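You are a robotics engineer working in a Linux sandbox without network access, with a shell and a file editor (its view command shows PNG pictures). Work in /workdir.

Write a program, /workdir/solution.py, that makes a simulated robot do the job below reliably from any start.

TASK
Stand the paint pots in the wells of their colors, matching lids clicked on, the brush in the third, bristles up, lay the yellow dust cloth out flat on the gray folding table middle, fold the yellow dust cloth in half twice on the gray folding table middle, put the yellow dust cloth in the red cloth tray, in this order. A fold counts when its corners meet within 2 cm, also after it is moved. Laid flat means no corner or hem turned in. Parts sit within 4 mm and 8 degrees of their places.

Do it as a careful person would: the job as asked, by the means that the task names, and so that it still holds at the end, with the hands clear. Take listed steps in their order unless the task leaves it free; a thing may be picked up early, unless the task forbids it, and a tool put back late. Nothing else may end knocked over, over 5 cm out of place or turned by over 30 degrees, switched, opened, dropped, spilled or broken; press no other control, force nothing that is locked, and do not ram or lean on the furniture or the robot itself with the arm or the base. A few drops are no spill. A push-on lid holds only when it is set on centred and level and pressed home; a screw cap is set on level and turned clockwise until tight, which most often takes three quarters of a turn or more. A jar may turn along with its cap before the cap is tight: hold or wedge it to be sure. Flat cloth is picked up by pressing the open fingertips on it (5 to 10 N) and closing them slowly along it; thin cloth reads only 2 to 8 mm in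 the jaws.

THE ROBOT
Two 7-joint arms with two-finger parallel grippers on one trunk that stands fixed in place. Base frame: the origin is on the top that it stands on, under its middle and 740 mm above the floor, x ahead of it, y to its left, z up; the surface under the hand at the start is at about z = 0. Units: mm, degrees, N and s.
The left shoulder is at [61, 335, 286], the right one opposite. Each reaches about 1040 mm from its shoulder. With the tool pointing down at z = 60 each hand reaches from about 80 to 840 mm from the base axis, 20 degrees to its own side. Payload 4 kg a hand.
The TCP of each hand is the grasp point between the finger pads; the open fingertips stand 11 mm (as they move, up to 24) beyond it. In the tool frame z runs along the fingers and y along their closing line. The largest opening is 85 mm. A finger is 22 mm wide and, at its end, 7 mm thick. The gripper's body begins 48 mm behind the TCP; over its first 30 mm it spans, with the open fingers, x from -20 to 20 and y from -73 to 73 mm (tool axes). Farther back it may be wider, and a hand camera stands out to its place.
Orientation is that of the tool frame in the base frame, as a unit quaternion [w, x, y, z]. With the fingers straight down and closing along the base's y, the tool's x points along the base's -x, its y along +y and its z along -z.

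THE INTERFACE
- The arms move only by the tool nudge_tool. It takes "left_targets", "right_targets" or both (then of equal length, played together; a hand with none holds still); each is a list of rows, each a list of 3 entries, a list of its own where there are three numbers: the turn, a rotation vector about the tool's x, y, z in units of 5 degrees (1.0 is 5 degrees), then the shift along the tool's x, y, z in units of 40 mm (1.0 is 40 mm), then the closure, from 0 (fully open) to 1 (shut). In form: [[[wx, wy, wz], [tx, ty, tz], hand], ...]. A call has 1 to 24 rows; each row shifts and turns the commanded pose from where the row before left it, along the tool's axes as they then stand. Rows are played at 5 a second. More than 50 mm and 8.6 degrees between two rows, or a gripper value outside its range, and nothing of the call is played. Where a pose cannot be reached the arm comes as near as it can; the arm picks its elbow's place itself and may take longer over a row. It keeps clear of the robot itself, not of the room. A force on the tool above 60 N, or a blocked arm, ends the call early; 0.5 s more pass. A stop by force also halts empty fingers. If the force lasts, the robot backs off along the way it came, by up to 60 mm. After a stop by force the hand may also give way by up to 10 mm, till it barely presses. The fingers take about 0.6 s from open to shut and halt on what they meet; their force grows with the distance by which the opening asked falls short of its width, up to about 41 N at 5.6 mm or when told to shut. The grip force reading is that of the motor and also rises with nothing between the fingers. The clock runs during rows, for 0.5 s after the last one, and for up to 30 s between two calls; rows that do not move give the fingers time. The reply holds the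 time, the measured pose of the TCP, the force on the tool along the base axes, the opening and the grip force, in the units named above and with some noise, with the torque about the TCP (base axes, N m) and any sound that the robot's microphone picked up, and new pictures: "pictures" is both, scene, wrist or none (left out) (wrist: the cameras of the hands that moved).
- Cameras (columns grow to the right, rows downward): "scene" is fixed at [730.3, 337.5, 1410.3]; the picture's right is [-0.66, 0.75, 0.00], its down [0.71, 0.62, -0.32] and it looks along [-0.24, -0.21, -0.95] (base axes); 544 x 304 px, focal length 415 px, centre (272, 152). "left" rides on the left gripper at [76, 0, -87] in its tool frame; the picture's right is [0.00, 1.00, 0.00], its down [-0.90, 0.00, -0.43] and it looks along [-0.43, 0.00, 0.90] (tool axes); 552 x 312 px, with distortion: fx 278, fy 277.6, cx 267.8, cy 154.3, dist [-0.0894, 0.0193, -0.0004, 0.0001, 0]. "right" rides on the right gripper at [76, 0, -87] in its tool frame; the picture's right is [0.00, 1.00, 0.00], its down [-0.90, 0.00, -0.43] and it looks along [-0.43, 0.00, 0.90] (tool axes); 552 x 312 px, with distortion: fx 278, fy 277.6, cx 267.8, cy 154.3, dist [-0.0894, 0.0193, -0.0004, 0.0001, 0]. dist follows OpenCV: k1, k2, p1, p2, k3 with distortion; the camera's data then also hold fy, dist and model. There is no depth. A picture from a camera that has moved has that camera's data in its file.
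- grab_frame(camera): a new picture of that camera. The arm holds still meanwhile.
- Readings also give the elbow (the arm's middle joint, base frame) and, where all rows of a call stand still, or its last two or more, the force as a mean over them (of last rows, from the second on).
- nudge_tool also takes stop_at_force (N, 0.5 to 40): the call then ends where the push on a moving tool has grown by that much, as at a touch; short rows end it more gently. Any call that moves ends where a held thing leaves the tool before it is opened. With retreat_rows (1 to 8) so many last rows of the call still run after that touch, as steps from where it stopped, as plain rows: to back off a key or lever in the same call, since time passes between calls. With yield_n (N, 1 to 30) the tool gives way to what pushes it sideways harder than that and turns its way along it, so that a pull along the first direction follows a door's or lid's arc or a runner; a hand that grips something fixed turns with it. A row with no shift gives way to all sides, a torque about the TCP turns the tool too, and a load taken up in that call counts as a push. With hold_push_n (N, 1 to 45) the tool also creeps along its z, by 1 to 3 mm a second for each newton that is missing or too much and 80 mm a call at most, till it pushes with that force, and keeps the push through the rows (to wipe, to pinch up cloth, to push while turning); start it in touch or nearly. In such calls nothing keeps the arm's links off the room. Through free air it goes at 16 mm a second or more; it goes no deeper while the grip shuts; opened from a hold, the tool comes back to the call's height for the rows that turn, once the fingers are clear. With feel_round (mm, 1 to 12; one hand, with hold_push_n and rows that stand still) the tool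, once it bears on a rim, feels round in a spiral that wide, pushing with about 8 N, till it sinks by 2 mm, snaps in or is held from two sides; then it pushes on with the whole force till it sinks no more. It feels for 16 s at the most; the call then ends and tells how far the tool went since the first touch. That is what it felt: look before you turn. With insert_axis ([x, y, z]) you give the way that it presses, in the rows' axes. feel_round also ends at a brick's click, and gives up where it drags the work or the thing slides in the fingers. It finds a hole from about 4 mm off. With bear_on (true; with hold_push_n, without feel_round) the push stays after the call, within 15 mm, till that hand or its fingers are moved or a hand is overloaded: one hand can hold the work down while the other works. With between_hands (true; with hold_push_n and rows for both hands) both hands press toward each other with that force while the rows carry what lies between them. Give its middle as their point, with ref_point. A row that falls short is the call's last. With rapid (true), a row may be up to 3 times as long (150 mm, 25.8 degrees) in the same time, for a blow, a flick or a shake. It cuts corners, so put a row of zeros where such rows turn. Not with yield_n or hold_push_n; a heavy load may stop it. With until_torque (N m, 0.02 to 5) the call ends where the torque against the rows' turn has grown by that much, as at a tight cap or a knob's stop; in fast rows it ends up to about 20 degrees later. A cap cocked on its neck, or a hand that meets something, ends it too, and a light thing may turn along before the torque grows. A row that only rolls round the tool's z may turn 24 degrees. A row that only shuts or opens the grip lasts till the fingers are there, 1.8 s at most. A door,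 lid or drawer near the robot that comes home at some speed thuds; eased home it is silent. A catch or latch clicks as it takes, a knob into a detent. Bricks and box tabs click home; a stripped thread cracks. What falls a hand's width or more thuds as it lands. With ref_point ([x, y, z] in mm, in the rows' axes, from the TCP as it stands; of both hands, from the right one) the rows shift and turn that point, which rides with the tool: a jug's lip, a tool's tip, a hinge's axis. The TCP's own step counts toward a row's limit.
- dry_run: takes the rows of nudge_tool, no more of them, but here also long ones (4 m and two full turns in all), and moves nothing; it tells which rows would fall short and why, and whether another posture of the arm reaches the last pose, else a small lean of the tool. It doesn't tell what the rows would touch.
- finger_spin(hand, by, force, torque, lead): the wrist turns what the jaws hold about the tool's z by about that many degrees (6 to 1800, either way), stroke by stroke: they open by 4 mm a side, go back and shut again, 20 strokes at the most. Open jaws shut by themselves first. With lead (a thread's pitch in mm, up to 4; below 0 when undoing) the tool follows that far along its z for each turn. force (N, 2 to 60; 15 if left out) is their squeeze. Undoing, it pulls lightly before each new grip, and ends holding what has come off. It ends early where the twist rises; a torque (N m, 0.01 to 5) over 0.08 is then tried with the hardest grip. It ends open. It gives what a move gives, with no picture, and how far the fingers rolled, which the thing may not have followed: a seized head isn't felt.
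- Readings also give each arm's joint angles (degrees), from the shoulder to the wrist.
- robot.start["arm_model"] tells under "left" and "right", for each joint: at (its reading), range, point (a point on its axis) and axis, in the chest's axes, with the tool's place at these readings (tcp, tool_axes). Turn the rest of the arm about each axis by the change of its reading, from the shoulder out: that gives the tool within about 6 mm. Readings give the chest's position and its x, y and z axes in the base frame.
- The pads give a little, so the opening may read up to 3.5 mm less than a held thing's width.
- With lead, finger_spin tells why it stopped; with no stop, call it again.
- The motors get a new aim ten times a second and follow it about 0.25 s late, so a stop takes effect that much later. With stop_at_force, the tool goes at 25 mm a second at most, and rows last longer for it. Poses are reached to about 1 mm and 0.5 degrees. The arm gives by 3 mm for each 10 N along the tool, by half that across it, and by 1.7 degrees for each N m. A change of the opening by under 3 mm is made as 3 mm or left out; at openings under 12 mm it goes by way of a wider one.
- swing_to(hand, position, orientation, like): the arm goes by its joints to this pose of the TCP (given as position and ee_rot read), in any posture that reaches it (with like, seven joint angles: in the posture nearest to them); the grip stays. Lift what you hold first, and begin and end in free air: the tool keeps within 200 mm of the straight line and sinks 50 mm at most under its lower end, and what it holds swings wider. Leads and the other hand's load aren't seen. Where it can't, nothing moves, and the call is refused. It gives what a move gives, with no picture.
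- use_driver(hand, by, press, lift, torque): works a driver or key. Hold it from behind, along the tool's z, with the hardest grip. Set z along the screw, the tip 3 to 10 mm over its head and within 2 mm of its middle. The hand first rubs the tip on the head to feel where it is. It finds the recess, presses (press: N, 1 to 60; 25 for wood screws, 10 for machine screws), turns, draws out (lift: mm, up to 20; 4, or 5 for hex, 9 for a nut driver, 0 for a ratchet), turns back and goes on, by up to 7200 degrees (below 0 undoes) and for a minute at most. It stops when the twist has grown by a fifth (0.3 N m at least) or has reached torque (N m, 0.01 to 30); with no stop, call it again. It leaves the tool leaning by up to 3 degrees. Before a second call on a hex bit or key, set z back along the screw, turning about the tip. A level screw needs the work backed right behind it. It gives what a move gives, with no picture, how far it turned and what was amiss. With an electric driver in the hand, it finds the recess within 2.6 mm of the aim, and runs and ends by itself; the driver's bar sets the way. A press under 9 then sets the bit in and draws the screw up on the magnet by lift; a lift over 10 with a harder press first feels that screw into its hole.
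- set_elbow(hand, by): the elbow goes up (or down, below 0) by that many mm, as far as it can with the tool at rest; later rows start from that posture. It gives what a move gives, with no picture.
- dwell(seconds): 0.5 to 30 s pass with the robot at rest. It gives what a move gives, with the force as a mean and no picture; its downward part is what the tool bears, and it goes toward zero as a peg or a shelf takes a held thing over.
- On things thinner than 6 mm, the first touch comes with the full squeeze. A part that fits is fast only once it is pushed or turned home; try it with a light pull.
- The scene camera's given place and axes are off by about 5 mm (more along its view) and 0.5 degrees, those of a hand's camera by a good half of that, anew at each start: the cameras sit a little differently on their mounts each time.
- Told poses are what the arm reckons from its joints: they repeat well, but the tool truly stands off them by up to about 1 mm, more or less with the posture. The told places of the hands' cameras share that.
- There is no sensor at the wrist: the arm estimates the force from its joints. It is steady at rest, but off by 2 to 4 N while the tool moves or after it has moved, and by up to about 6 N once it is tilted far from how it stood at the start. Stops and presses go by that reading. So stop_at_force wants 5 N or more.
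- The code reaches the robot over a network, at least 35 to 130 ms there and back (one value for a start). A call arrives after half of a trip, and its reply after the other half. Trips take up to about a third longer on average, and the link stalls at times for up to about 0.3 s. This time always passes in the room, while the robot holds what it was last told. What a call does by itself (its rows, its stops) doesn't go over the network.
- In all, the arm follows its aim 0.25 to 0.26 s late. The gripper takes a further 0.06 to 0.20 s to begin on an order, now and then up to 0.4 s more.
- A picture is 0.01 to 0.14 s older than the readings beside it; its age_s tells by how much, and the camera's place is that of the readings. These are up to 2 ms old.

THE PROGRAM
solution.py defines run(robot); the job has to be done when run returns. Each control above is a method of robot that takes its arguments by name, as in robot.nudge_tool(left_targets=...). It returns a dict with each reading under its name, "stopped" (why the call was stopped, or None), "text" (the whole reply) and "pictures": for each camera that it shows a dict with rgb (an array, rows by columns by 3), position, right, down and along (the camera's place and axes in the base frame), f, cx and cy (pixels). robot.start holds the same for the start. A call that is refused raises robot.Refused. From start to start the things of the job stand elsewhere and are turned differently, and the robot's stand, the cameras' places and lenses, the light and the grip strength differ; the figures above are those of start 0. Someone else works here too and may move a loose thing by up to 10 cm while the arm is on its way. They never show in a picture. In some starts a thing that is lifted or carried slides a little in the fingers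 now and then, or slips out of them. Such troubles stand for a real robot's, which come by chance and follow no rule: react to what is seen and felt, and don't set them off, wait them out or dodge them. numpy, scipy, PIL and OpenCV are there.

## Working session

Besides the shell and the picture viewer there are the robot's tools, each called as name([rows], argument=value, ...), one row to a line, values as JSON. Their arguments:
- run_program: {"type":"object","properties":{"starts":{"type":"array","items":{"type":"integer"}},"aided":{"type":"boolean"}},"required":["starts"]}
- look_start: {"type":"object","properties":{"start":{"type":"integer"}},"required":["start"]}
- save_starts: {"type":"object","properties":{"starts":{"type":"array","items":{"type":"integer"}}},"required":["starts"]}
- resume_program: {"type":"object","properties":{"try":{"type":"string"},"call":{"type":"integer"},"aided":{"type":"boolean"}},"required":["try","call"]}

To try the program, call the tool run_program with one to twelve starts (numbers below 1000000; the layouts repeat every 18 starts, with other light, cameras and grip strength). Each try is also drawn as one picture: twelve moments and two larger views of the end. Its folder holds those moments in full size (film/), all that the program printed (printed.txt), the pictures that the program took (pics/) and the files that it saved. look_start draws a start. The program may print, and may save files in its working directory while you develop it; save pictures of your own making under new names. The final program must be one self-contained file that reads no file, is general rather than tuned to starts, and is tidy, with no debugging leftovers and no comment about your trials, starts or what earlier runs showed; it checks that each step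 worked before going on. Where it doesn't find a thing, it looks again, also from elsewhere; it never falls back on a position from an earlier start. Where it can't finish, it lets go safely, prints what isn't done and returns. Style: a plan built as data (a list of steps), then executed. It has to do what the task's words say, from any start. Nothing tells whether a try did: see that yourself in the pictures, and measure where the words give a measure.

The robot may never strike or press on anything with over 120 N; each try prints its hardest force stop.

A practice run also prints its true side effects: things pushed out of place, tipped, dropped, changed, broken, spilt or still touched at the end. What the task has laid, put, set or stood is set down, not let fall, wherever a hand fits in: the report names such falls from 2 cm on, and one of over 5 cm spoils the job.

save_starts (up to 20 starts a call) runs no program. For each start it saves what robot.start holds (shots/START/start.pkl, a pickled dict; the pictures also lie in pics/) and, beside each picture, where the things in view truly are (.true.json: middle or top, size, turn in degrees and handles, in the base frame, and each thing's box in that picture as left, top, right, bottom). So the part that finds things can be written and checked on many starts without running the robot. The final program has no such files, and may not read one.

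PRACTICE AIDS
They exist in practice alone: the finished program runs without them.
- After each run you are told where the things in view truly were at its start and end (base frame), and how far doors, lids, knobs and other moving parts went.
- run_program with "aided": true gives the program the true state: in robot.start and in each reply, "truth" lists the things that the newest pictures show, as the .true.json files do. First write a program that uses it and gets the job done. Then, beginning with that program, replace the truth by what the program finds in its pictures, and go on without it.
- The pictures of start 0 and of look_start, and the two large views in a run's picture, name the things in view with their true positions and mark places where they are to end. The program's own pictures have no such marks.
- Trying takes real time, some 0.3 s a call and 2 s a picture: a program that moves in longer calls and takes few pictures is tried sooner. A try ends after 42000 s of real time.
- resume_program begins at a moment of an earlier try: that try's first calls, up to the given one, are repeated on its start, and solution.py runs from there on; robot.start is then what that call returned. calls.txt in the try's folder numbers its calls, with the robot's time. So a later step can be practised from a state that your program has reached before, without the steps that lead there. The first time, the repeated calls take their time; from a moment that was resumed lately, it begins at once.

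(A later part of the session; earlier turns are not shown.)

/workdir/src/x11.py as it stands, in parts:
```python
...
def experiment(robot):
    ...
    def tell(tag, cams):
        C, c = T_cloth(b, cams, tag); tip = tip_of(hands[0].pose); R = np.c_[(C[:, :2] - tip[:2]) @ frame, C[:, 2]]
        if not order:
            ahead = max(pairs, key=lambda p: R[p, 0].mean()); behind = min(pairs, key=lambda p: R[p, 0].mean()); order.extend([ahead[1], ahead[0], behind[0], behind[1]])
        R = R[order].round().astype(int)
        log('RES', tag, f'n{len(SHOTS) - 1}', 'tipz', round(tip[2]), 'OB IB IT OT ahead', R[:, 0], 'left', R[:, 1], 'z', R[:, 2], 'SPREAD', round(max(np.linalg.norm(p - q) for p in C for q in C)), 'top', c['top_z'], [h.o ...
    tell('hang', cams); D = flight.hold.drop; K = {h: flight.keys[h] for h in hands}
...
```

run_program(starts=[6,24,42,60,12,48,66,84,28,46,64,82], aided=true)

```text
start 6: the program ran to its end; ended at 152 s after 84 calls; force stops 0; side effects: none; picture: runs/019_start6/film.png
truly, at the start (base frame, mm): cream paint pot middle [600.0, 293.0, 25.0], turned -132.0 degrees; green paint pot middle [470.0, 296.0, 25.0], turned -156.0 degrees; stubby touch-up brush middle [472.0, 199.0, 46.0], turned 178.0 degrees; cream pot lid middle [378.0, 454.0, 7.0], turned -75.0 degrees; green pot lid middle [579.0, 429.0, 7.0], turned 68.0 degrees; yellow dust cloth middle [236.0, 91.0, 21.0], its own corners [[252.0, 144.0, 1.0], [121.0, 141.0, 23.0], [195.0, -2.0, 9.0], [375.0, 55.0, 3.0]], 28% lying open; red cloth tray inside top [567.0, -36.0, 4.0], turned 168.0 degrees; red cloth tray middle [567.0, -36.0, 15.0], turned 168.0 degrees; pot holder middle [600.0, 184.0, 11.0], turned 180.0 degrees
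truly, at the end (base frame, mm): cream paint pot middle [600.0, 293.0, 25.0], turned -132.0 degrees; green paint pot middle [470.0, 296.0, 25.0], turned -156.0 degrees; stubby touch-up brush middle [472.0, 199.0, 46.0], turned 178.0 degrees; cream pot lid middle [378.0, 454.0, 7.0], turned -75.0 degrees; green pot lid middle [579.0, 429.0, 7.0], turned 68.0 degrees; yellow dust cloth middle [266.0, 119.0, 3.0], its own corners [[203.0, 265.0, 3.0], [186.0, -6.0, 3.0], [185.0, -11.0, 1.0], [203.0, 263.0, 1.0]], 48% lying open; gray folding table middle top [200.0, 150.0, 0.0], turned 180.0 degrees; red cloth tray inside top [567.0, -36.0, 4.0], turned 168.0 degrees; shop rag middle [473.0, -502.0, 143.0], its own corners [[370.0, -435.0, 143.0], [376.0, -573.0, 143.0], [573.0, -565.0, 143.0], [567.0, -428.0, 145.0]], 100% lying open; glue gun trigger middle [267.0, -594.0, 162.0], slid to -0.0 (shut 0.0, open 12.0); hot glue gun middle [284.0, -624.0, 162.0], turned 90.0 degrees; tape measure middle [-20.0, -530.0, 173.0], turned -60.0 degrees; red cloth tray middle [567.0, -36.0, 15.0], turned 168.0 degrees
truly, parts that move: glue gun trigger slides from 0 (shut) to 12 (open) mm: -0 at the start, -0 to -0 on the way, -0 at the end
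CRASH

start 24: the program ran to its end; ended at 198 s after 112 calls; force stops 0; side effects: none; picture: runs/019_start24/film.png
truly, at the start (base frame, mm): cream paint pot middle [600.0, 293.0, 25.0], turned -132.0 degrees; green paint pot middle [470.0, 296.0, 25.0], turned -156.0 degrees; stubby touch-up brush middle [472.0, 199.0, 46.0], turned 178.0 degrees; cream pot lid middle [378.0, 454.0, 7.0], turned -75.0 degrees; green pot lid middle [579.0, 429.0, 7.0], turned 68.0 degrees; yellow dust cloth middle [236.0, 91.0, 21.0], its own corners [[252.0, 144.0, 1.0], [121.0, 141.0, 23.0], [195.0, -2.0, 9.0], [375.0, 55.0, 3.0]], 28% lying open; red cloth tray inside top [567.0, -36.0, 4.0], turned 168.0 degrees; red cloth tray middle [567.0, -36.0, 15.0], turned 168.0 degrees; pot holder middle [600.0, 184.0, 11.0], turned 180.0 degrees
truly, at the end (base frame, mm): cream paint pot middle [600.0, 293.0, 25.0], turned -132.0 degrees; green paint pot middle [470.0, 296.0, 25.0], turned -156.0 degrees; stubby touch-up brush middle [472.0, 199.0, 46.0], turned 178.0 degrees; cream pot lid middle [378.0, 454.0, 7.0], turned -75.0 degrees; green pot lid middle [579.0, 429.0, 7.0], turned 68.0 degrees; yellow dust cloth middle [187.0, 158.0, 8.0], its own corners [[170.0, 275.0, 1.0], [210.0, 251.0, 1.0], [274.0, 211.0, 1.0], [266.0, 235.0, 1.0]], 32% lying open; gray folding table middle top [200.0, 150.0, 0.0], turned 180.0 degrees; red cloth tray inside top [567.0, -36.0, 4.0], turned 168.0 degrees; shop rag middle [473.0, -502.0, 143.0], its own corners [[370.0, -435.0, 143.0], [376.0, -573.0, 143.0], [573.0, -565.0, 143.0], [567.0, -428.0, 145.0]], 100% lying open; glue gun trigger middle [267.0, -594.0, 162.0], slid to -0.0 (shut 0.0,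 open 12.0); hot glue gun middle [284.0, -624.0, 162.0], turned 90.0 degrees; folded orange t-shirt middle [-286.0, 138.0, 29.0], turned -179.0 degrees; red cloth tray middle [567.0, -36.0, 15.0], turned 168.0 degrees
truly, parts that move: glue gun trigger slides from 0 (shut) to 12 (open) mm: -0 at the start, -0 to -0 on the way, -0 at the end

start 42: the program ran to its end; ended at 148 s after 83 calls; force stops 0; side effects: none; picture: runs/019_start42/film.png
truly, at the start (base frame, mm): cream paint pot middle [600.0, 293.0, 25.0], turned -132.0 degrees; green paint pot middle [470.0, 296.0, 25.0], turned -156.0 degrees; stubby touch-up brush middle [472.0, 199.0, 46.0], turned 178.0 degrees; cream pot lid middle [378.0, 454.0, 7.0], turned -75.0 degrees; green pot lid middle [579.0, 429.0, 7.0], turned 68.0 degrees; yellow dust cloth middle [236.0, 91.0, 21.0], its own corners [[252.0, 144.0, 1.0], [121.0, 141.0, 23.0], [195.0, -2.0, 9.0], [375.0, 55.0, 3.0]], 28% lying open; red cloth tray inside top [567.0, -36.0, 4.0], turned 168.0 degrees; red cloth tray middle [567.0, -36.0, 15.0], turned 168.0 degrees; pot holder middle [600.0, 184.0, 11.0], turned 180.0 degrees
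truly, at the end (base frame, mm): cream paint pot middle [600.0, 293.0, 25.0], turned -132.0 degrees; green paint pot middle [470.0, 296.0, 25.0], turned -156.0 degrees; stubby touch-up brush middle [472.0, 199.0, 46.0], turned 178.0 degrees; cream pot lid middle [378.0, 454.0, 7.0], turned -75.0 degrees; green pot lid middle [579.0, 429.0, 7.0], turned 68.0 degrees; yellow dust cloth middle [269.0, 125.0, 3.0], its own corners [[193.0, 254.0, 1.0], [204.0, -13.0, 1.0], [170.0, 8.0, 1.0], [202.0, 276.0, 1.0]], 51% lying open; gray folding table middle top [200.0, 150.0, 0.0], turned 180.0 degrees; red cloth tray inside top [567.0, -36.0, 4.0], turned 168.0 degrees; shop rag middle [473.0, -502.0, 143.0], its own corners [[370.0, -435.0, 143.0], [376.0, -573.0, 143.0], [573.0, -565.0, 143.0], [567.0, -428.0, 145.0]], 100% lying open; glue gun trigger middle [267.0, -594.0, 162.0], slid to -0.0 (shut 0.0, open 12.0); hot glue gun middle [284.0, -624.0, 162.0], turned 90.0 degrees; tape measure middle [-20.0, -530.0, 173.0], turned -60.0 degrees; red cloth tray middle [567.0, -36.0, 15.0], turned 168.0 degrees
truly, parts that move: glue gun trigger slides from 0 (shut) to 12 (open) mm: -0 at the start, -0 to -0 on the way, -0 at the end
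CRASH

start 60: the program ran to its end; ended at 235 s after 127 calls; force stops 0; side effects: none; picture: runs/019_start60/film.png
truly, at the start (base frame, mm): cream paint pot middle [600.0, 293.0, 25.0], turned -132.0 degrees; green paint pot middle [470.0, 296.0, 25.0], turned -156.0 degrees; stubby touch-up brush middle [472.0, 199.0, 46.0], turned 178.0 degrees; cream pot lid middle [378.0, 454.0, 7.0], turned -75.0 degrees; green pot lid middle [579.0, 429.0, 7.0], turned 68.0 degrees; yellow dust cloth middle [236.0, 91.0, 21.0], its own corners [[252.0, 145.0, 1.0], [121.0, 141.0, 23.0], [195.0, -2.0, 9.0], [375.0, 55.0, 3.0]], 28% lying open; red cloth tray inside top [567.0, -36.0, 4.0], turned 168.0 degrees; red cloth tray middle [567.0, -36.0, 15.0], turned 168.0 degrees; pot holder middle [600.0, 184.0, 11.0], turned -180.0 degrees
truly, at the end (base frame, mm): cream paint pot middle [600.0, 293.0, 25.0], turned -132.0 degrees; green paint pot middle [470.0, 296.0, 25.0], turned -156.0 degrees; stubby touch-up brush middle [472.0, 199.0, 46.0], turned 178.0 degrees; cream pot lid middle [378.0, 454.0, 7.0], turned -75.0 degrees; green pot lid middle [579.0, 429.0, 7.0], turned 68.0 degrees; yellow dust cloth middle [230.0, 149.0, 2.0], its own corners [[218.0, 352.0, 1.0], [79.0, 145.0, 5.0], [232.0, -66.0, 3.0], [440.0, 119.0, 1.0]], 90% lying open; gray folding table middle top [200.0, 150.0, 0.0], turned -180.0 degrees; red cloth tray inside top [567.0, -36.0, 4.0], turned 168.0 degrees; shop rag middle [474.0, -502.0, 143.0], its own corners [[371.0, -435.0, 143.0], [377.0, -573.0, 143.0], [573.0, -565.0, 143.0], [567.0, -428.0, 145.0]], 100% lying open; glue gun trigger middle [267.0, -594.0, 162.0], slid to -0.0 (shut 0.0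, open 12.0); hot glue gun middle [284.0, -624.0, 162.0], turned 90.0 degrees; glue gun switch middle [220.0, -624.0, 193.0], turned to -25.0 degrees (shut -25.0, open 25.0); red cloth tray middle [567.0, -36.0, 15.0], turned 168.0 degrees
truly, parts that move: glue gun trigger slides from 0 (shut) to 12 (open) mm: -0 at the start, -0 to -0 on the way, -0 at the end; glue gun switch turns from -25 (shut) to 25 (open) degrees: -25 at the start, -25 to -25 on the way, -25 at the end

start 12: the program ran to its end; ended at 228 s after 133 calls; force stops 0; side effects: none; picture: runs/019_start12/film.png
truly, at the start (base frame, mm): cream paint pot middle [630.0, 234.0, 25.0], turned -31.0 degrees; green paint pot middle [548.0, 400.0, 25.0], turned 113.0 degrees; stubby touch-up brush middle [502.0, 121.0, 46.0], turned -142.0 degrees; cream pot lid middle [675.0, 363.0, 7.0], turned 12.0 degrees; green pot lid middle [458.0, 334.0, 7.0], turned 153.0 degrees; yellow dust cloth middle [278.0, 47.0, 18.0], its own corners [[327.0, 94.0, 1.0], [197.0, 115.0, 1.0], [180.0, -45.0, 2.0], [403.0, -5.0, 1.0]], 34% lying open; gray folding table middle top [250.0, 100.0, 0.0], turned -180.0 degrees; red cloth tray inside top [587.0, -51.0, 4.0], turned -162.0 degrees; red cloth tray middle [587.0, -51.0, 15.0], turned -162.0 degrees; pot holder middle [650.0, 134.0, 11.0], turned -180.0 degrees
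truly, at the end (base frame, mm): cream paint pot middle [630.0, 234.0, 25.0], turned -31.0 degrees; green paint pot middle [548.0, 400.0, 25.0], turned 113.0 degrees; stubby touch-up brush middle [502.0, 121.0, 46.0], turned -142.0 degrees; cream pot lid middle [675.0, 363.0, 7.0], turned 12.0 degrees; green pot lid middle [458.0, 334.0, 7.0], turned 153.0 degrees; yellow dust cloth middle [298.0, 104.0, 5.0], its own corners [[228.0, 168.0, 1.0], [214.0, 159.0, 11.0], [207.0, 157.0, 8.0], [217.0, 166.0, 3.0]], 26% lying open; gray folding table middle top [250.0, 100.0, 0.0], turned -180.0 degrees; red cloth tray inside top [587.0, -51.0, 4.0], turned -162.0 degrees; shop rag middle [524.0, -552.0, 143.0], its own corners [[421.0, -485.0, 143.0], [427.0, -623.0, 143.0], [623.0, -615.0, 143.0], [617.0, -478.0, 145.0]], 100% lying open; hot glue gun middle [334.0, -674.0, 162.0], turned 90.0 degrees; red cloth tray middle [587.0, -51.0, 15.0], turned -162.0 degrees

start 48: the program ran to its end; ended at 208 s after 105 calls; force stops 0; side effects: none; picture: runs/019_start48/film.png
truly, at the start (base frame, mm): cream paint pot middle [631.0, 234.0, 25.0], turned -31.0 degrees; green paint pot middle [548.0, 400.0, 25.0], turned 113.0 degrees; stubby touch-up brush middle [502.0, 121.0, 46.0], turned -142.0 degrees; cream pot lid middle [675.0, 363.0, 7.0], turned 12.0 degrees; green pot lid middle [458.0, 334.0, 7.0], turned 153.0 degrees; yellow dust cloth middle [278.0, 47.0, 18.0], its own corners [[327.0, 94.0, 1.0], [197.0, 115.0, 1.0], [180.0, -45.0, 2.0], [403.0, -5.0, 1.0]], 34% lying open; red cloth tray inside top [587.0, -51.0, 4.0], turned -162.0 degrees; red cloth tray middle [587.0, -51.0, 15.0], turned -162.0 degrees; pot holder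 middle [650.0, 134.0, 11.0], turned 180.0 degrees
truly, at the end (base frame, mm): cream paint pot middle [631.0, 234.0, 25.0], turned -31.0 degrees; green paint pot middle [548.0, 400.0, 25.0], turned 113.0 degrees; cream pot lid middle [675.0, 363.0, 7.0], turned 12.0 degrees; green pot lid middle [458.0, 334.0, 7.0], turned 153.0 degrees; yellow dust cloth middle [246.0, 94.0, 2.0], its own corners [[289.0, -57.0, 1.0], [94.0, 134.0, 1.0], [92.0, 138.0, 2.0], [284.0, -60.0, 3.0]], 53% lying open; gray folding table middle top [250.0, 100.0, 0.0], turned 180.0 degrees; red cloth tray inside top [587.0, -51.0, 4.0], turned -162.0 degrees; pot holder middle [650.0, 134.0, 11.0], turned 180.0 degrees; shop rag middle [523.0, -552.0, 143.0], its own corners [[420.0, -485.0, 143.0], [426.0, -623.0, 143.0], [623.0, -615.0, 143.0], [617.0, -478.0, 145.0]], 100% lying open; red cloth tray middle [587.0, -51.0, 15.0], turned -162.0 degrees; hot glue gun middle [334.0, -674.0, 162.0], turned 90.0 degrees
CRASH

start 66: the program ran to its end; ended at 187 s after 107 calls; force stops 0; side effects: none; picture: runs/019_start66/film.png
truly, at the start (base frame, mm): cream paint pot middle [631.0, 234.0, 25.0], turned -31.0 degrees; green paint pot middle [548.0, 400.0, 25.0], turned 113.0 degrees; stubby touch-up brush middle [502.0, 121.0, 46.0], turned -142.0 degrees; cream pot lid middle [675.0, 363.0, 7.0], turned 12.0 degrees; green pot lid middle [458.0, 334.0, 7.0], turned 153.0 degrees; yellow dust cloth middle [278.0, 47.0, 18.0], its own corners [[327.0, 94.0, 1.0], [197.0, 115.0, 1.0], [180.0, -45.0, 2.0], [403.0, -5.0, 1.0]], 34% lying open; red cloth tray inside top [587.0, -51.0, 4.0], turned -162.0 degrees; red cloth tray middle [587.0, -51.0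, 15.0], turned -162.0 degrees; pot holder middle [650.0, 134.0, 11.0], turned 180.0 degrees
truly, at the end (base frame, mm): cream paint pot middle [631.0, 234.0, 25.0], turned -31.0 degrees; green paint pot middle [548.0, 400.0, 25.0], turned 113.0 degrees; stubby touch-up brush middle [502.0, 121.0, 46.0], turned -142.0 degrees; cream pot lid middle [675.0, 363.0, 7.0], turned 12.0 degrees; green pot lid middle [458.0, 334.0, 7.0], turned 153.0 degrees; yellow dust cloth middle [264.0, 45.0, 13.0], its own corners [[159.0, 70.0, 3.0], [163.0, 37.0, 1.0], [212.0, -36.0, 1.0], [204.0, 31.0, 1.0]], 29% lying open; gray folding table middle top [250.0, 100.0, 0.0], turned 180.0 degrees; red cloth tray inside top [587.0, -51.0, 4.0], turned -162.0 degrees; shop rag middle [523.0, -552.0, 143.0], its own corners [[420.0, -485.0, 143.0], [426.0, -623.0, 143.0], [623.0, -615.0, 143.0], [617.0, -478.0, 145.0]], 100% lying open; glue gun trigger middle [317.0, -644.0, 162.0], slid to -0.0 (shut 0.0, open 12.0); hot glue gun middle [334.0, -674.0, 162.0], turned 90.0 degrees; red cloth tray middle [587.0, -51.0, 15.0], turned -162.0 degrees; folded orange t-shirt middle [-236.0, 88.0, 29.0], turned -179.0 degrees
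truly, parts that move: glue gun trigger slides from 0 (shut) to 12 (open) mm: -0 at the start, -0 to -0 on the way, -0 at the end; glue gun switch turns from -25 (shut) to 25 (open) degrees: -25 at the start, -25 to -25 on the way, -25 at the end

start 84: the program ran to its end; ended at 145 s after 77 calls; force stops 1, the hardest at 63 N; side effects: touch cloth is still touched; picture: runs/019_start84/film.png
truly, at the start (base frame, mm): cream paint pot middle [631.0, 234.0, 25.0], turned -31.0 degrees; green paint pot middle [548.0, 400.0, 25.0], turned 113.0 degrees; stubby touch-up brush middle [502.0, 121.0, 46.0], turned -142.0 degrees; cream pot lid middle [675.0, 363.0, 7.0], turned 12.0 degrees; green pot lid middle [458.0, 334.0, 7.0], turned 153.0 degrees; yellow dust cloth middle [278.0, 47.0, 18.0], its own corners [[327.0, 94.0, 1.0], [197.0, 115.0, 1.0], [180.0, -45.0, 2.0], [403.0, -5.0, 1.0]], 34% lying open; gray folding table middle top [250.0, 100.0, 0.0], turned 180.0 degrees; red cloth tray inside top [587.0, -51.0, 4.0], turned -162.0 degrees; red cloth tray middle [587.0, -51.0, 15.0], turned -162.0 degrees; pot holder middle [650.0, 134.0, 11.0], turned 180.0 degrees
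truly, at the end (base frame, mm): cream paint pot middle [631.0, 234.0, 25.0], turned -31.0 degrees; green paint pot middle [548.0, 400.0, 25.0], turned 113.0 degrees; cream pot lid middle [675.0, 363.0, 7.0], turned 12.0 degrees; green pot lid middle [458.0, 334.0, 7.0], turned 153.0 degrees; yellow dust cloth middle [263.0, 105.0, 2.0], its own corners [[224.0, 259.0, 3.0], [151.0, -4.0, 2.0], [152.0, -7.0, 1.0], [224.0, 261.0, 1.0]], 52% lying open; gray folding table middle top [250.0, 100.0, 0.0], turned 180.0 degrees; red cloth tray inside top [587.0, -51.0, 4.0], turned -162.0 degrees; red cloth tray middle [587.0, -51.0, 15.0], turned -162.0 degrees; pot holder middle [650.0, 134.0, 11.0], turned 180.0 degrees
truly, parts that move: glue gun trigger slides from 0 (shut) to 12 (open) mm: -0 at the start, -0 to -0 on the way, -0 at the end
CRASH

start 28: the program ran to its end; ended at 165 s after 90 calls; force stops 0; side effects: none; picture: runs/019_start28/film.png
truly, at the start (base frame, mm): cream paint pot middle [742.0, 256.0, 25.0], turned 121.0 degrees; green paint pot middle [640.0, 369.0, 25.0], turned 179.0 degrees; stubby touch-up brush middle [531.0, 38.0, 46.0], turned 158.0 degrees; cream pot lid middle [381.0, 368.0, 7.0], turned -70.0 degrees; green pot lid middle [498.0, 163.0, 7.0], turned -157.0 degrees; yellow dust cloth middle [259.0, 56.0, 22.0], its own corners [[262.0, 132.0, 1.0], [138.0, 107.0, 14.0], [199.0, -33.0, 1.0], [410.0, 22.0, 1.0]], 32% lying open; red cloth tray inside top [580.0, -134.0, 4.0], turned -176.0 degrees; red cloth tray middle [580.0, -134.0, 15.0], turned -176.0 degrees; pot holder middle [650.0, 134.0, 11.0], turned 180.0 degrees
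truly, at the end (base frame, mm): cream paint pot middle [742.0, 256.0, 25.0], turned 121.0 degrees; green paint pot middle [640.0, 369.0, 25.0], turned 179.0 degrees; stubby touch-up brush middle [531.0, 38.0, 46.0], turned 158.0 degrees; cream pot lid middle [381.0, 368.0, 7.0], turned -70.0 degrees; green pot lid middle [498.0, 163.0, 7.0], turned -157.0 degrees; yellow dust cloth middle [268.0, 109.0, 4.0], its own corners [[233.0, 257.0, 1.0], [177.0, -4.0, 4.0], [173.0, -22.0, 1.0], [202.0, 243.0, 1.0]], 50% lying open; gray folding table middle top [250.0, 100.0, 0.0], turned 180.0 degrees; red cloth tray inside top [580.0, -134.0, 4.0], turned -176.0 degrees; red cloth tray middle [580.0, -134.0, 15.0], turned -176.0 degrees; hot glue gun middle [334.0, -674.0, 162.0], turned 90.0 degrees
CRASH

start 46: the program ran to its end; ended at 211 s after 121 calls; force stops 0; side effects: none; picture: runs/019_start46/film.png
truly, at the start (base frame, mm): cream paint pot middle [742.0, 256.0, 25.0], turned 121.0 degrees; green paint pot middle [640.0, 369.0, 25.0], turned 179.0 degrees; stubby touch-up brush middle [531.0, 38.0, 46.0], turned 158.0 degrees; cream pot lid middle [381.0, 368.0, 7.0], turned -70.0 degrees; green pot lid middle [498.0, 163.0, 7.0], turned -157.0 degrees; yellow dust cloth middle [259.0, 56.0, 22.0], its own corners [[262.0, 132.0, 1.0], [138.0, 107.0, 14.0], [199.0, -33.0, 1.0], [410.0, 22.0, 1.0]], 32% lying open; red cloth tray inside top [580.0, -134.0, 4.0], turned -176.0 degrees; red cloth tray middle [580.0, -134.0, 15.0], turned -176.0 degrees; pot holder middle [650.0, 134.0, 11.0], turned 180.0 degrees
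truly, at the end (base frame, mm): cream paint pot middle [742.0, 256.0, 25.0], turned 121.0 degrees; green paint pot middle [640.0, 369.0, 25.0], turned 179.0 degrees; stubby touch-up brush middle [531.0, 38.0, 46.0], turned 158.0 degrees; cream pot lid middle [381.0, 368.0, 7.0], turned -70.0 degrees; green pot lid middle [498.0, 163.0, 7.0], turned -157.0 degrees; yellow dust cloth middle [258.0, 106.0, 4.0], its own corners [[163.0, 152.0, 3.0], [172.0, 133.0, 1.0], [164.0, 153.0, 1.0], [166.0, 157.0, 1.0]], 27% lying open; gray folding table middle top [250.0, 100.0, 0.0], turned 180.0 degrees; red cloth tray inside top [580.0, -134.0, 4.0], turned -176.0 degrees; red cloth tray middle [580.0, -134.0, 15.0], turned -176.0 degrees; hot glue gun middle [334.0, -674.0, 162.0], turned 90.0 degrees

start 64: the program ran to its end; ended at 191 s after 115 calls; force stops 0; side effects: none; picture: runs/019_start64/film.png
truly, at the start (base frame, mm): cream paint pot middle [742.0, 256.0, 25.0], turned 121.0 degrees; green paint pot middle [640.0, 369.0, 25.0], turned 179.0 degrees; stubby touch-up brush middle [531.0, 38.0, 46.0], turned 158.0 degrees; cream pot lid middle [381.0, 368.0, 7.0], turned -70.0 degrees; green pot lid middle [498.0, 163.0, 7.0], turned -157.0 degrees; yellow dust cloth middle [259.0, 56.0, 22.0], its own corners [[262.0, 132.0, 1.0], [138.0, 107.0, 14.0], [199.0, -33.0, 1.0], [410.0, 22.0, 1.0]], 32% lying open; gray folding table middle top [250.0, 100.0, 0.0], turned 180.0 degrees; red cloth tray inside top [580.0, -134.0, 4.0], turned -176.0 degrees; red cloth tray middle [580.0, -134.0, 15.0], turned -176.0 degrees; pot holder middle [650.0, 134.0, 11.0], turned 180.0 degrees
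truly, at the end (base frame, mm): cream paint pot middle [742.0, 256.0, 25.0], turned 121.0 degrees; green paint pot middle [640.0, 369.0, 25.0], turned 179.0 degrees; stubby touch-up brush middle [531.0, 38.0, 46.0], turned 158.0 degrees; cream pot lid middle [381.0, 368.0, 7.0], turned -70.0 degrees; green pot lid middle [498.0, 163.0, 7.0], turned -157.0 degrees; yellow dust cloth middle [265.0, 64.0, 4.0], its own corners [[171.0, 41.0, 1.0], [169.0, 65.0, 6.0], [159.0, 42.0, 4.0], [162.0, 44.0, 3.0]], 28% lying open; gray folding table middle top [250.0, 100.0, 0.0], turned 180.0 degrees; red cloth tray inside top [580.0, -134.0, 4.0], turned -176.0 degrees; hot glue gun middle [334.0, -674.0, 162.0], turned 90.0 degrees; red cloth tray middle [580.0, -134.0, 15.0], turned -176.0 degrees
truly, parts that move: glue gun trigger slides from 0 (shut) to 12 (open) mm: -0 at the start, -0 to -0 on the way, -0 at the end; glue gun switch turns from -25 (shut) to 25 (open) degrees: -25 at the start, -25 to -25 on the way, -25 at the end

start 82: the program ran to its end; ended at 221 s after 123 calls; force stops 0; side effects: none; picture: runs/019_start82/film.png
truly, at the start (base frame, mm): cream paint pot middle [742.0, 256.0, 25.0], turned 121.0 degrees; green paint pot middle [640.0, 369.0, 25.0], turned 179.0 degrees; stubby touch-up brush middle [531.0, 38.0, 46.0], turned 158.0 degrees; cream pot lid middle [381.0, 368.0, 7.0], turned -70.0 degrees; green pot lid middle [498.0, 163.0, 7.0], turned -157.0 degrees; yellow dust cloth middle [259.0, 56.0, 22.0], its own corners [[262.0, 132.0, 1.0], [138.0, 107.0, 14.0], [199.0, -33.0, 1.0], [410.0, 22.0, 1.0]], 32% lying open; gray folding table middle top [250.0, 100.0, 0.0], turned 180.0 degrees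; red cloth tray inside top [580.0, -134.0, 4.0], turned -176.0 degrees; red cloth tray middle [580.0, -134.0, 15.0], turned -176.0 degrees
truly, at the end (base frame, mm): cream paint pot middle [742.0, 256.0, 25.0], turned 121.0 degrees; green paint pot middle [640.0, 369.0, 25.0], turned 179.0 degrees; stubby touch-up brush middle [531.0, 38.0, 46.0], turned 158.0 degrees; cream pot lid middle [381.0, 368.0, 7.0], turned -70.0 degrees; green pot lid middle [498.0, 163.0, 7.0], turned -157.0 degrees; yellow dust cloth middle [268.0, 70.0, 4.0], its own corners [[169.0, 64.0, 2.0], [171.0, 52.0, 8.0], [166.0, 51.0, 2.0], [166.0, 54.0, 1.0]], 27% lying open; gray folding table middle top [250.0, 100.0, 0.0], turned 180.0 degrees; red cloth tray inside top [580.0, -134.0, 4.0], turned -176.0 degrees; red cloth tray middle [580.0, -134.0, 15.0], turned -176.0 degrees; hot glue gun middle [334.0, -674.0, 162.0], turned 90.0 degrees
truly, parts that move: glue gun trigger slides from 0 (shut) to 12 (open) mm: -0 at the start, -0 to -0 on the way, -0 at the end; glue gun switch turns from -25 (shut) to 25 (open) degrees: -25 at the start, -25 to -25 on the way, -25 at the end
```

```bash
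cd /workdir; for s in 6 24 42 60 12 48 66 84 28 46 64 82; do echo "== $s"; grep -E "^(RES|PRINT|<run)" runs/019_start$s/log.txt | grep -v "RES over" | cut -c5-170 | sed 's/flaws.*//; s/OB IB IT OT //; s/  */ /g'; done
```

```text
== 6
variant 0 depth 30 38 -4 iron 0
pinch (2, 3) [2.9 2.3] course -60.0
laid 97 n11 open 1.0 top 12 z [1, 1, 4, 1] 03:336 12:326 01:272 23:275 
grip1 [2.9 2.9]
fold1 n13 open 0.52 top 12 z [3, 2, 1, 1] 03:2 12:7 01:272 23:277 course -60.0 low-top (ahead,left) [([3, 0], [0.0, -1.0]), ([2, 1], [2.0, -7.0])]
CRASH Traceback (most recent call last):
_path>.Trouble: the first fold is not true
== 24
variant 1 depth 30 28 -4 iron 1
pinch (2, 3) [2.9 2.9] course -45.0
laid 95 n11 open 1.0 top 6 z [1, 1, 3, 1] 03:336 12:330 01:271 23:275 
grip1 [2.9 2.9]
fold1 n12 open 0.52 top 17 z [1, 2, 5, 3] 03:10 12:10 01:275 23:280 course 165.0 low-top (ahead,left) [([0, 3], [10.0, -3.0]), ([1, 2], [6.0, -8.0])]
grip2 64 [3.5, 4.3] course -75.0 top layer [3, 2]
hang n14 tipz 121 ahead [ 2 7 -30 -27] left [ 25 12 -15 16] z [12 2 1 19] SPREAD 53 top 138.0 [3.2, 4.1]
touch n16 tipz 80 ahead [ -40 -60 -101 -49] left [ 25 13 -10 28] z [2 1 3 1] SPREAD 70 top 98.0 [3.2, 4.1]
land now n17 tipz 17 ahead [-104 -122 -158 -104] left [ 25 11 -10 21] z [1 1 2 3] SPREAD 64 top 32.0 [3.2, 4.1]
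rehang n18 tipz 137 ahead [ 2 0 -38 -26] left [ 24 -4 -27 20] z [27 1 2 36] SPREAD 70 top 155.0 [3.2, 4.1]
land comb n19 tipz 17 ahead [-103 -146 -177 -103] left [ 25 -10 -42 21] z [1 1 1 3] SPREAD 100 top 33.0 [3.2, 4.1]
rehang n20 tipz 137 ahead [ 2 -7 -44 -26] left [ 23 -13 -37 22] z [27 1 1 37] SPREAD 80 top 155.0 [3.2, 4.1]
land fast n21 tipz 16 ahead [-102 -150 -180 -97] left [ 24 -22 -55 31] z [1 1 1 1] SPREAD 120 top 32.0 [3.2, 4.1]
rehang n22 tipz 138 ahead [ -6 -18 -53 -22] left [ 22 -24 -53 21] z [28 1 1 38] SPREAD 93 top 154.0 [3.2, 4.1]
land arc n23 tipz 19 ahead [ -73 -128 -161 -101] left [ 26 -25 -57 22] z [1 1 1 1] SPREAD 121 top 36.0 [3.2, 4.1]
released n24 tipz 120 ahead [-113 -169 -202 -139] left [ 26 -26 -58 24] z [1 1 1 1] SPREAD 122 top 38.0 [36.0, 36.0]
quarter n26 open 0.32 top 38 z [1, 1, 1, 1] 03:104 12:75 01:47 23:25 [-22.2 38.5 56.8 43.6] 52.67605866123294
== 42
variant 2 depth 30 38 6 iron 0
pinch (2, 3) [2.8 2.8] course -60.0
laid 93 n11 open 0.97 top 17 z [1, 1, 3, 3] 03:337 12:331 01:272 23:265 
grip1 [2.8 2.8]
fold1 n13 open 0.54 top 17 z [2, 1, 1, 1] 03:21 12:41 01:274 23:276 course -60.0 low-top (ahead,left) [([3, 0], [7.0, 20.0]), ([1, 2], [37.0, -18.0])]
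CRASH Traceback (most recent call last):
_path>.Trouble: the first fold is not true
== 60
variant 3 depth 30 30 4 iron 1
pinch (2, 3) [2.3 2.9] course -60.0
laid 97 n11 open 0.92 top 18 z [1, 1, 2, 1] 03:336 12:288 01:256 23:261 
pinch (0, 1) [2.3 2.9] course 135.0
laid 140 n15 open 0.93 top 16 z [2, 1, 7, 1] 03:269 12:304 01:250 23:274 
pinch (2, 3) [2.9 3.2] course -45.0
laid 188 n19 open 0.99 top 15 z [1, 1, 2, 1] 03:331 12:314 01:261 23:277 
pinch (0, 1) [2.9 2.9] course 135.0
laid 235 n23 open 0.9 top 20 z [1, 5, 3, 1] 03:322 12:261 01:249 23:278 
== 12
variant 4 depth 27 38 -4 iron 0
pinch (2, 3) [1.9 2.4] course -45.0
laid 84 n11 open 0.99 top 11 z [1, 1, 1, 1] 03:333 12:318 01:273 23:278 
pinch (0, 1) [2.4 2.7] course 90.0
laid 132 n15 open 1.0 top 8 z [1, 1, 1, 1] 03:331 12:335 01:273 23:279 
grip1 [2.4 2.7]
fold1 n17 open 0.51 top 7 z [2, 3, 2, 1] 03:3 12:6 01:273 23:279 course -90.0 low-top (ahead,left) [([3, 0], [2.0, 2.0]), ([2, 1], [4.0, -4.0])]
grip2 85 [4.9, 6.8] course 15.0 top layer [0, 1]
hang n19 tipz 111 ahead [ 9 5 -11 -29] left [12 12 13 4] z [11 4 5 12] SPREAD 39 top 142.0 [4.3, 6.8]
touch n21 tipz 70 ahead [-44 -60 -66 -69] left [17 13 16 12] z [1 1 1 1] SPREAD 25 top 102.0 [4.3, 6.8]
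land now n22 tipz 18 ahead [ -86 -100 -103 -103] left [18 15 17 11] z [1 3 6 7] SPREAD 20 top 43.0 [4.3, 6.5]
rehang n23 tipz 128 ahead [ 6 3 -20 -20] left [15 17 10 9] z [28 23 23 29] SPREAD 27 top 159.0 [4.3, 6.5]
land early n24 tipz 19 ahead [ -87 -96 -103 -97] left [18 18 17 18] z [1 3 7 7] SPREAD 17 top 44.0 [4.3, 6.5]
rehang n25 tipz 128 ahead [ 6 1 -17 -18] left [14 17 10 9] z [28 23 21 27] SPREAD 24 top 159.0 [4.3, 6.5]
land comb n26 tipz 18 ahead [ -86 -97 -104 -101] left [17 17 14 12] z [1 3 6 7] SPREAD 19 top 44.0 [4.3, 5.9]
rehang n27 tipz 128 ahead [ 4 0 -19 -20] left [14 16 8 9] z [28 23 18 28] SPREAD 25 top 159.0 [4.1, 5.9]
land fast n28 tipz 19 ahead [ -87 -97 -105 -102] left [17 18 15 11] z [1 3 6 8] SPREAD 19 top 44.0 [4.1, 5.9]
released n29 tipz 119 ahead [-130 -141 -153 -146] left [17 18 11 12] z [ 1 3 8 11] SPREAD 25 top 25.0 [35.9, 35.9]
quarter n31 open 0.26 top 25 z [1, 11, 8, 3] 03:11 12:8 01:19 23:14 [ 3.5 -10.6 2.6 15.5] 7.475850803169911
== 48
variant 5 depth 27 28 -4 iron 1
pinch (2, 3) [2. 2.4] course -45.0
laid 91 n11 open 0.98 top 11 z [1, 1, 1, 1] 03:334 12:318 01:273 23:275 
pinch (0, 1) [2.4 2.8] course 90.0
laid 141 n15 open 1.0 top 7 z [1, 1, 1, 1] 03:332 12:333 01:273 23:276 
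grip1 [2.4 2.8]
fold1 n17 open 0.53 top 11 z [1, 1, 2, 3] 03:6 12:5 01:273 23:276 course 45.0 low-top (ahead,left) [([0, 3], [6.0, -1.0]), ([1, 2], [-1.0, -4.0])]
CRASH Traceback (most recent call last):
_path>.Trouble: the way is barred: it found no way there; nothing moved
== 66
variant 6 depth 27 38 6 iron 0
pinch (2, 3) [2.9 2.3] course -45.0
laid 90 n11 open 1.0 top 8 z [1, 1, 1, 1] 03:334 12:329 01:272 23:273 
grip1 [2.9 2.9]
fold1 n12 open 0.51 top 10 z [2, 3, 1, 1] 03:3 12:2 01:275 23:279 course -15.0 low-top (ahead,left) [([3, 0], [1.0, 2.0]), ([2, 1], [0.0, -1.0])]
grip2 64 [3.2, 4.9] course 60.0 top layer [0, 1]
hang n14 tipz 120 ahead [ 40 35 -20 -22] left [24 23 12 11] z [26 25 1 4] SPREAD 67 top 139.0 [3.2, 4.9]
touch n16 tipz 80 ahead [-12 -17 -77 -83] left [32 19 17 11] z [1 1 1 1] SPREAD 74 top 100.0 [3.2, 4.9]
land now n17 tipz 18 ahead [ -76 -81 -123 -119] left [34 31 17 12] z [1 1 1 3] SPREAD 50 top 43.0 [3.2, 4.9]
rehang n18 tipz 137 ahead [32 29 -7 -7] left [29 24 11 10] z [43 39 9 18] SPREAD 55 top 155.0 [2.9, 4.3]
land fast n19 tipz 18 ahead [ -87 -91 -128 -120] left [33 31 13 11] z [1 1 1 4] SPREAD 46 top 43.0 [2.9, 4.3]
rehang n20 tipz 137 ahead [ 1 31 -17 -18] left [ 20 -13 -36 7] z [33 1 1 17] SPREAD 66 top 155.0 [2.9, 4.3]
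land arc n21 tipz 18 ahead [ -98 -77 -124 -120] left [ 12 -18 -44 2] z [1 1 1 1] SPREAD 62 top 44.0 [2.9, 4.3]
rehang n22 tipz 137 ahead [ 6 32 -18 -16] left [ 22 -28 -53 7] z [35 1 1 18] SPREAD 86 top 154.0 [2.9, 4.3]
land early n23 tipz 18 ahead [ -92 -104 -157 -118] left [ 27 -31 -73 7] z [2 1 1 1] SPREAD 120 top 44.0 [2.9, 4.3]
released n24 tipz 120 ahead [-134 -145 -199 -160] left [ 28 -30 -70 8] z [3 1 1 1] SPREAD 119 top 40.0 [35.7, 36.5]
quarter n25 open 0.29 top 40 z [3, 1, 1, 1] 03:60 12:88 01:33 23:67 [ 8.3 28.6 20.1 13.4] 21.588574665529563
== 84
variant 7 depth 27 30 4 iron 1
pinch (2, 3) [2.4 2.8] course -45.0
laid 98 n11 open 1.0 top 7 z [1, 1, 1, 3] 03:331 12:330 01:271 23:273 
grip1 [2.8 2.4]
fold1 n12 open 0.51 top 14 z [2, 2, 1, 1] 03:2 12:3 01:274 23:278 course -15.0 low-top (ahead,left) [([3, 0], [1.0, 1.0]), ([2, 1], [2.0, -3.0])]
CRASH Traceback (most recent call last):
_path>.Trouble: the way is barred: stopped in row 23 (left hand): the force on the tool passed its limit at 63 N (the readings are from after the stop); the commanded
== 28
variant 8 depth 30 38 -4 iron 0
pinch (2, 3) [2.8 2.8] course -45.0
laid 83 n11 open 0.98 top 17 z [1, 1, 1, 1] 03:337 12:332 01:269 23:266 
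grip1 [2.8 2.8]
fold1 n14 open 0.54 top 17 z [1, 3, 1, 1] 03:38 12:25 01:270 23:278 course -15.0 low-top (ahead,left) [([0, 3], [34.0, 17.0]), ([2, 1], [5.0, -25.0])]
CRASH Traceback (most recent call last):
_path>.Trouble: the way is barred: an arm fell short
== 46
variant 9 depth 30 28 -4 iron 1
pinch (2, 3) [2.9 2.9] course -45.0
laid 84 n11 open 0.99 top 8 z [1, 1, 1, 1] 03:334 12:331 01:271 23:274 
grip1 [2.9 2.9]
fold1 n12 open 0.51 top 13 z [2, 2, 1, 1] 03:4 12:4 01:271 23:277 course -15.0 low-top (ahead,left) [([3, 0], [2.0, 3.0]), ([2, 1], [2.0, -4.0])]
ironed n13 open 0.52 top 6 z [2, 3, 1, 1] 03:4 12:5 01:270 23:278 
grip2 54 [6.7, 6.0] course -75.0 top layer [0, 1]
hang n15 tipz 125 ahead [ 10 -6 -15 -17] left [ -9 -10 -9 -15] z [7 1 1 9] SPREAD 28 top 144.0 [6.7, 6.0]
touch n17 tipz 86 ahead [-52 -73 -79 -76] left [ -9 -9 -9 -15] z [1 1 2 3] SPREAD 27 top 104.0 [6.7, 6.0]
land now n18 tipz 17 ahead [-109 -124 -126 -119] left [ -8 -9 -9 -14] z [1 2 4 4] SPREAD 17 top 32.0 [6.5, 3.1]
rehang n19 tipz 143 ahead [11 3 -6 -9] left [ -9 -10 -8 -14] z [24 14 14 24] SPREAD 21 top 161.0 [6.0, 3.1]
land comb n20 tipz 18 ahead [-108 -123 -127 -120] left [ -9 -10 -7 -12] z [1 2 3 5] SPREAD 18 top 32.0 [6.0, 3.1]
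rehang n21 tipz 143 ahead [16 10 3 0] left [ -9 -11 -9 -14] z [25 14 14 24] SPREAD 17 top 162.0 [5.5, 3.1]
land fast n22 tipz 18 ahead [-105 -124 -127 -119] left [-10 -11 -8 -14] z [1 1 1 5] SPREAD 22 top 32.0 [5.5, 3.1]
rehang n23 tipz 143 ahead [ 10 -1 -6 -10] left [-10 -12 -11 -15] z [25 14 14 24] SPREAD 21 top 160.0 [4.1, 3.1]
land arc n24 tipz 18 ahead [ -96 -118 -120 -119] left [-10 -12 -10 -14] z [1 1 1 2] SPREAD 25 top 32.0 [4.1, 3.1]
released n25 tipz 119 ahead [-137 -159 -162 -158] left [-10 -12 -9 -13] z [1 1 1 3] SPREAD 25 top 20.0 [36.5, 35.5]
quarter n27 open 0.27 top 20 z [3, 1, 1, 1] 03:6 12:22 01:21 23:4 [1.5 5.5 5.9 5.6] 2.3756632928801222
== 64
variant 10 depth 30 38 6 iron 0
pinch (2, 3) [2.9 2.9] course -45.0
laid 89 n11 open 1.0 top 6 z [1, 1, 1, 1] 03:336 12:331 01:269 23:273 
grip1 [2.9 2. ]
fold1 n13 open 0.53 top 23 z [1, 3, 1, 1] 03:26 12:21 01:273 23:279 course -15.0 low-top (ahead,left) [([0, 3], [21.0, 15.0]), ([2, 1], [4.0, -21.0])]
grip2 85 [6.4, 5.2] course 60.0 top layer [3, 1]
hang n15 tipz 109 ahead [ 1 9 -15 -19] left [13 -5 13 13] z [ 1 1 1 25] SPREAD 41 top 141.0 [6.4, 5.2]
touch n17 tipz 68 ahead [-63 -53 -67 -49] left [12 -4 17 16] z [1 1 2 4] SPREAD 25 top 101.0 [6.4, 5.2]
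land now n18 tipz 18 ahead [-104 -102 -104 -83] left [12 1 17 17] z [2 1 4 6] SPREAD 25 top 45.0 [6.4, 3.6]
rehang n19 tipz 128 ahead [ 7 8 -3 -6] left [12 -6 14 15] z [18 8 18 43] SPREAD 43 top 160.0 [6.0, 3.6]
land fast n20 tipz 18 ahead [-104 -105 -107 -83] left [10 -8 15 16] z [1 1 2 5] SPREAD 33 top 45.0 [6.0, 3.6]
rehang n21 tipz 127 ahead [ 9 8 -6 -7] left [11 -6 13 15] z [17 7 17 43] SPREAD 44 top 160.0 [4.8, 3.6]
land arc n22 tipz 18 ahead [ -99 -98 -102 -84] left [10 -8 12 15] z [1 1 2 5] SPREAD 28 top 46.0 [4.8, 3.6]
rehang n23 tipz 127 ahead [ 8 7 -10 -11] left [13 -3 14 14] z [17 7 17 43] SPREAD 44 top 160.0 [4.4, 3.6]
land early n24 tipz 19 ahead [-103 -101 -106 -81] left [13 4 15 18] z [3 1 4 6] SPREAD 26 top 47.0 [4.4, 3.6]
released n25 tipz 122 ahead [-146 -144 -149 -124] left [13 4 15 18] z [3 1 4 6] SPREAD 25 top 25.0 [36.4, 36.4]
quarter n27 open 0.28 top 25 z [1, 6, 4, 3] 03:10 12:25 01:25 23:4 [9.3 8.6 2.1 9.6] 8.709580404732254
== 82
variant 11 depth 30 30 4 iron 1
pinch (2, 3) [2.7 2.7] course -45.0
laid 85 n11 open 1.0 top 7 z [1, 1, 1, 1] 03:337 12:332 01:269 23:272 
grip1 [2.7 2.4]
fold1 n12 open 0.51 top 15 z [2, 2, 1, 1] 03:4 12:4 01:270 23:277 course -15.0 low-top (ahead,left) [([3, 0], [2.0, 3.0]), ([2, 1], [2.0, -4.0])]
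ironed n14 open 0.52 top 8 z [2, 3, 1, 1] 03:5 12:3 01:269 23:276 
grip2 85 [6.9, 6.9] course 60.0 top layer [0, 1]
hang n16 tipz 110 ahead [ 12 8 -2 -11] left [15 13 13 8] z [9 3 3 7] SPREAD 24 top 143.0 [6.9, 6.9]
touch n18 tipz 70 ahead [-50 -63 -68 -70] left [15 12 14 10] z [1 1 2 3] SPREAD 21 top 102.0 [6.9, 6.9]
land now n19 tipz 18 ahead [ -91 -102 -103 -101] left [17 14 15 10] z [2 1 3 5] SPREAD 12 top 45.0 [6.3, 6.3]
rehang n20 tipz 127 ahead [ 8 6 -2 -12] left [15 14 13 7] z [24 19 18 24] SPREAD 21 top 159.0 [6.0, 6.0]
land arc n21 tipz 18 ahead [ -83 -96 -101 -103] left [15 12 13 6] z [1 1 2 5] SPREAD 21 top 45.0 [6.0, 6.0]
rehang n22 tipz 127 ahead [ 3 0 -9 -14] left [15 13 12 8] z [24 18 18 24] SPREAD 18 top 160.0 [6.0, 6.0]
land early n23 tipz 18 ahead [ -94 -103 -106 -103] left [17 15 13 9] z [2 2 2 7] SPREAD 12 top 45.0 [5.7, 5.7]
rehang n24 tipz 127 ahead [ 7 4 -2 -6] left [15 13 11 8] z [24 17 17 24] SPREAD 14 top 160.0 [5.7, 5.7]
land comb n25 tipz 18 ahead [ -93 -103 -106 -103] left [17 15 14 10] z [2 1 2 8] SPREAD 14 top 45.0 [5.7, 5.7]
released n26 tipz 86 ahead [-132 -142 -145 -141] left [16 14 13 9] z [2 1 2 8] SPREAD 14 top 17.0 [36.3, 36.3]
quarter n28 open 0.27 top 17 z [2, 8, 2, 1] 03:10 12:8 01:14 23:3 [ 4.1 6.9 4.6 10.6] 5.068898082452445
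```

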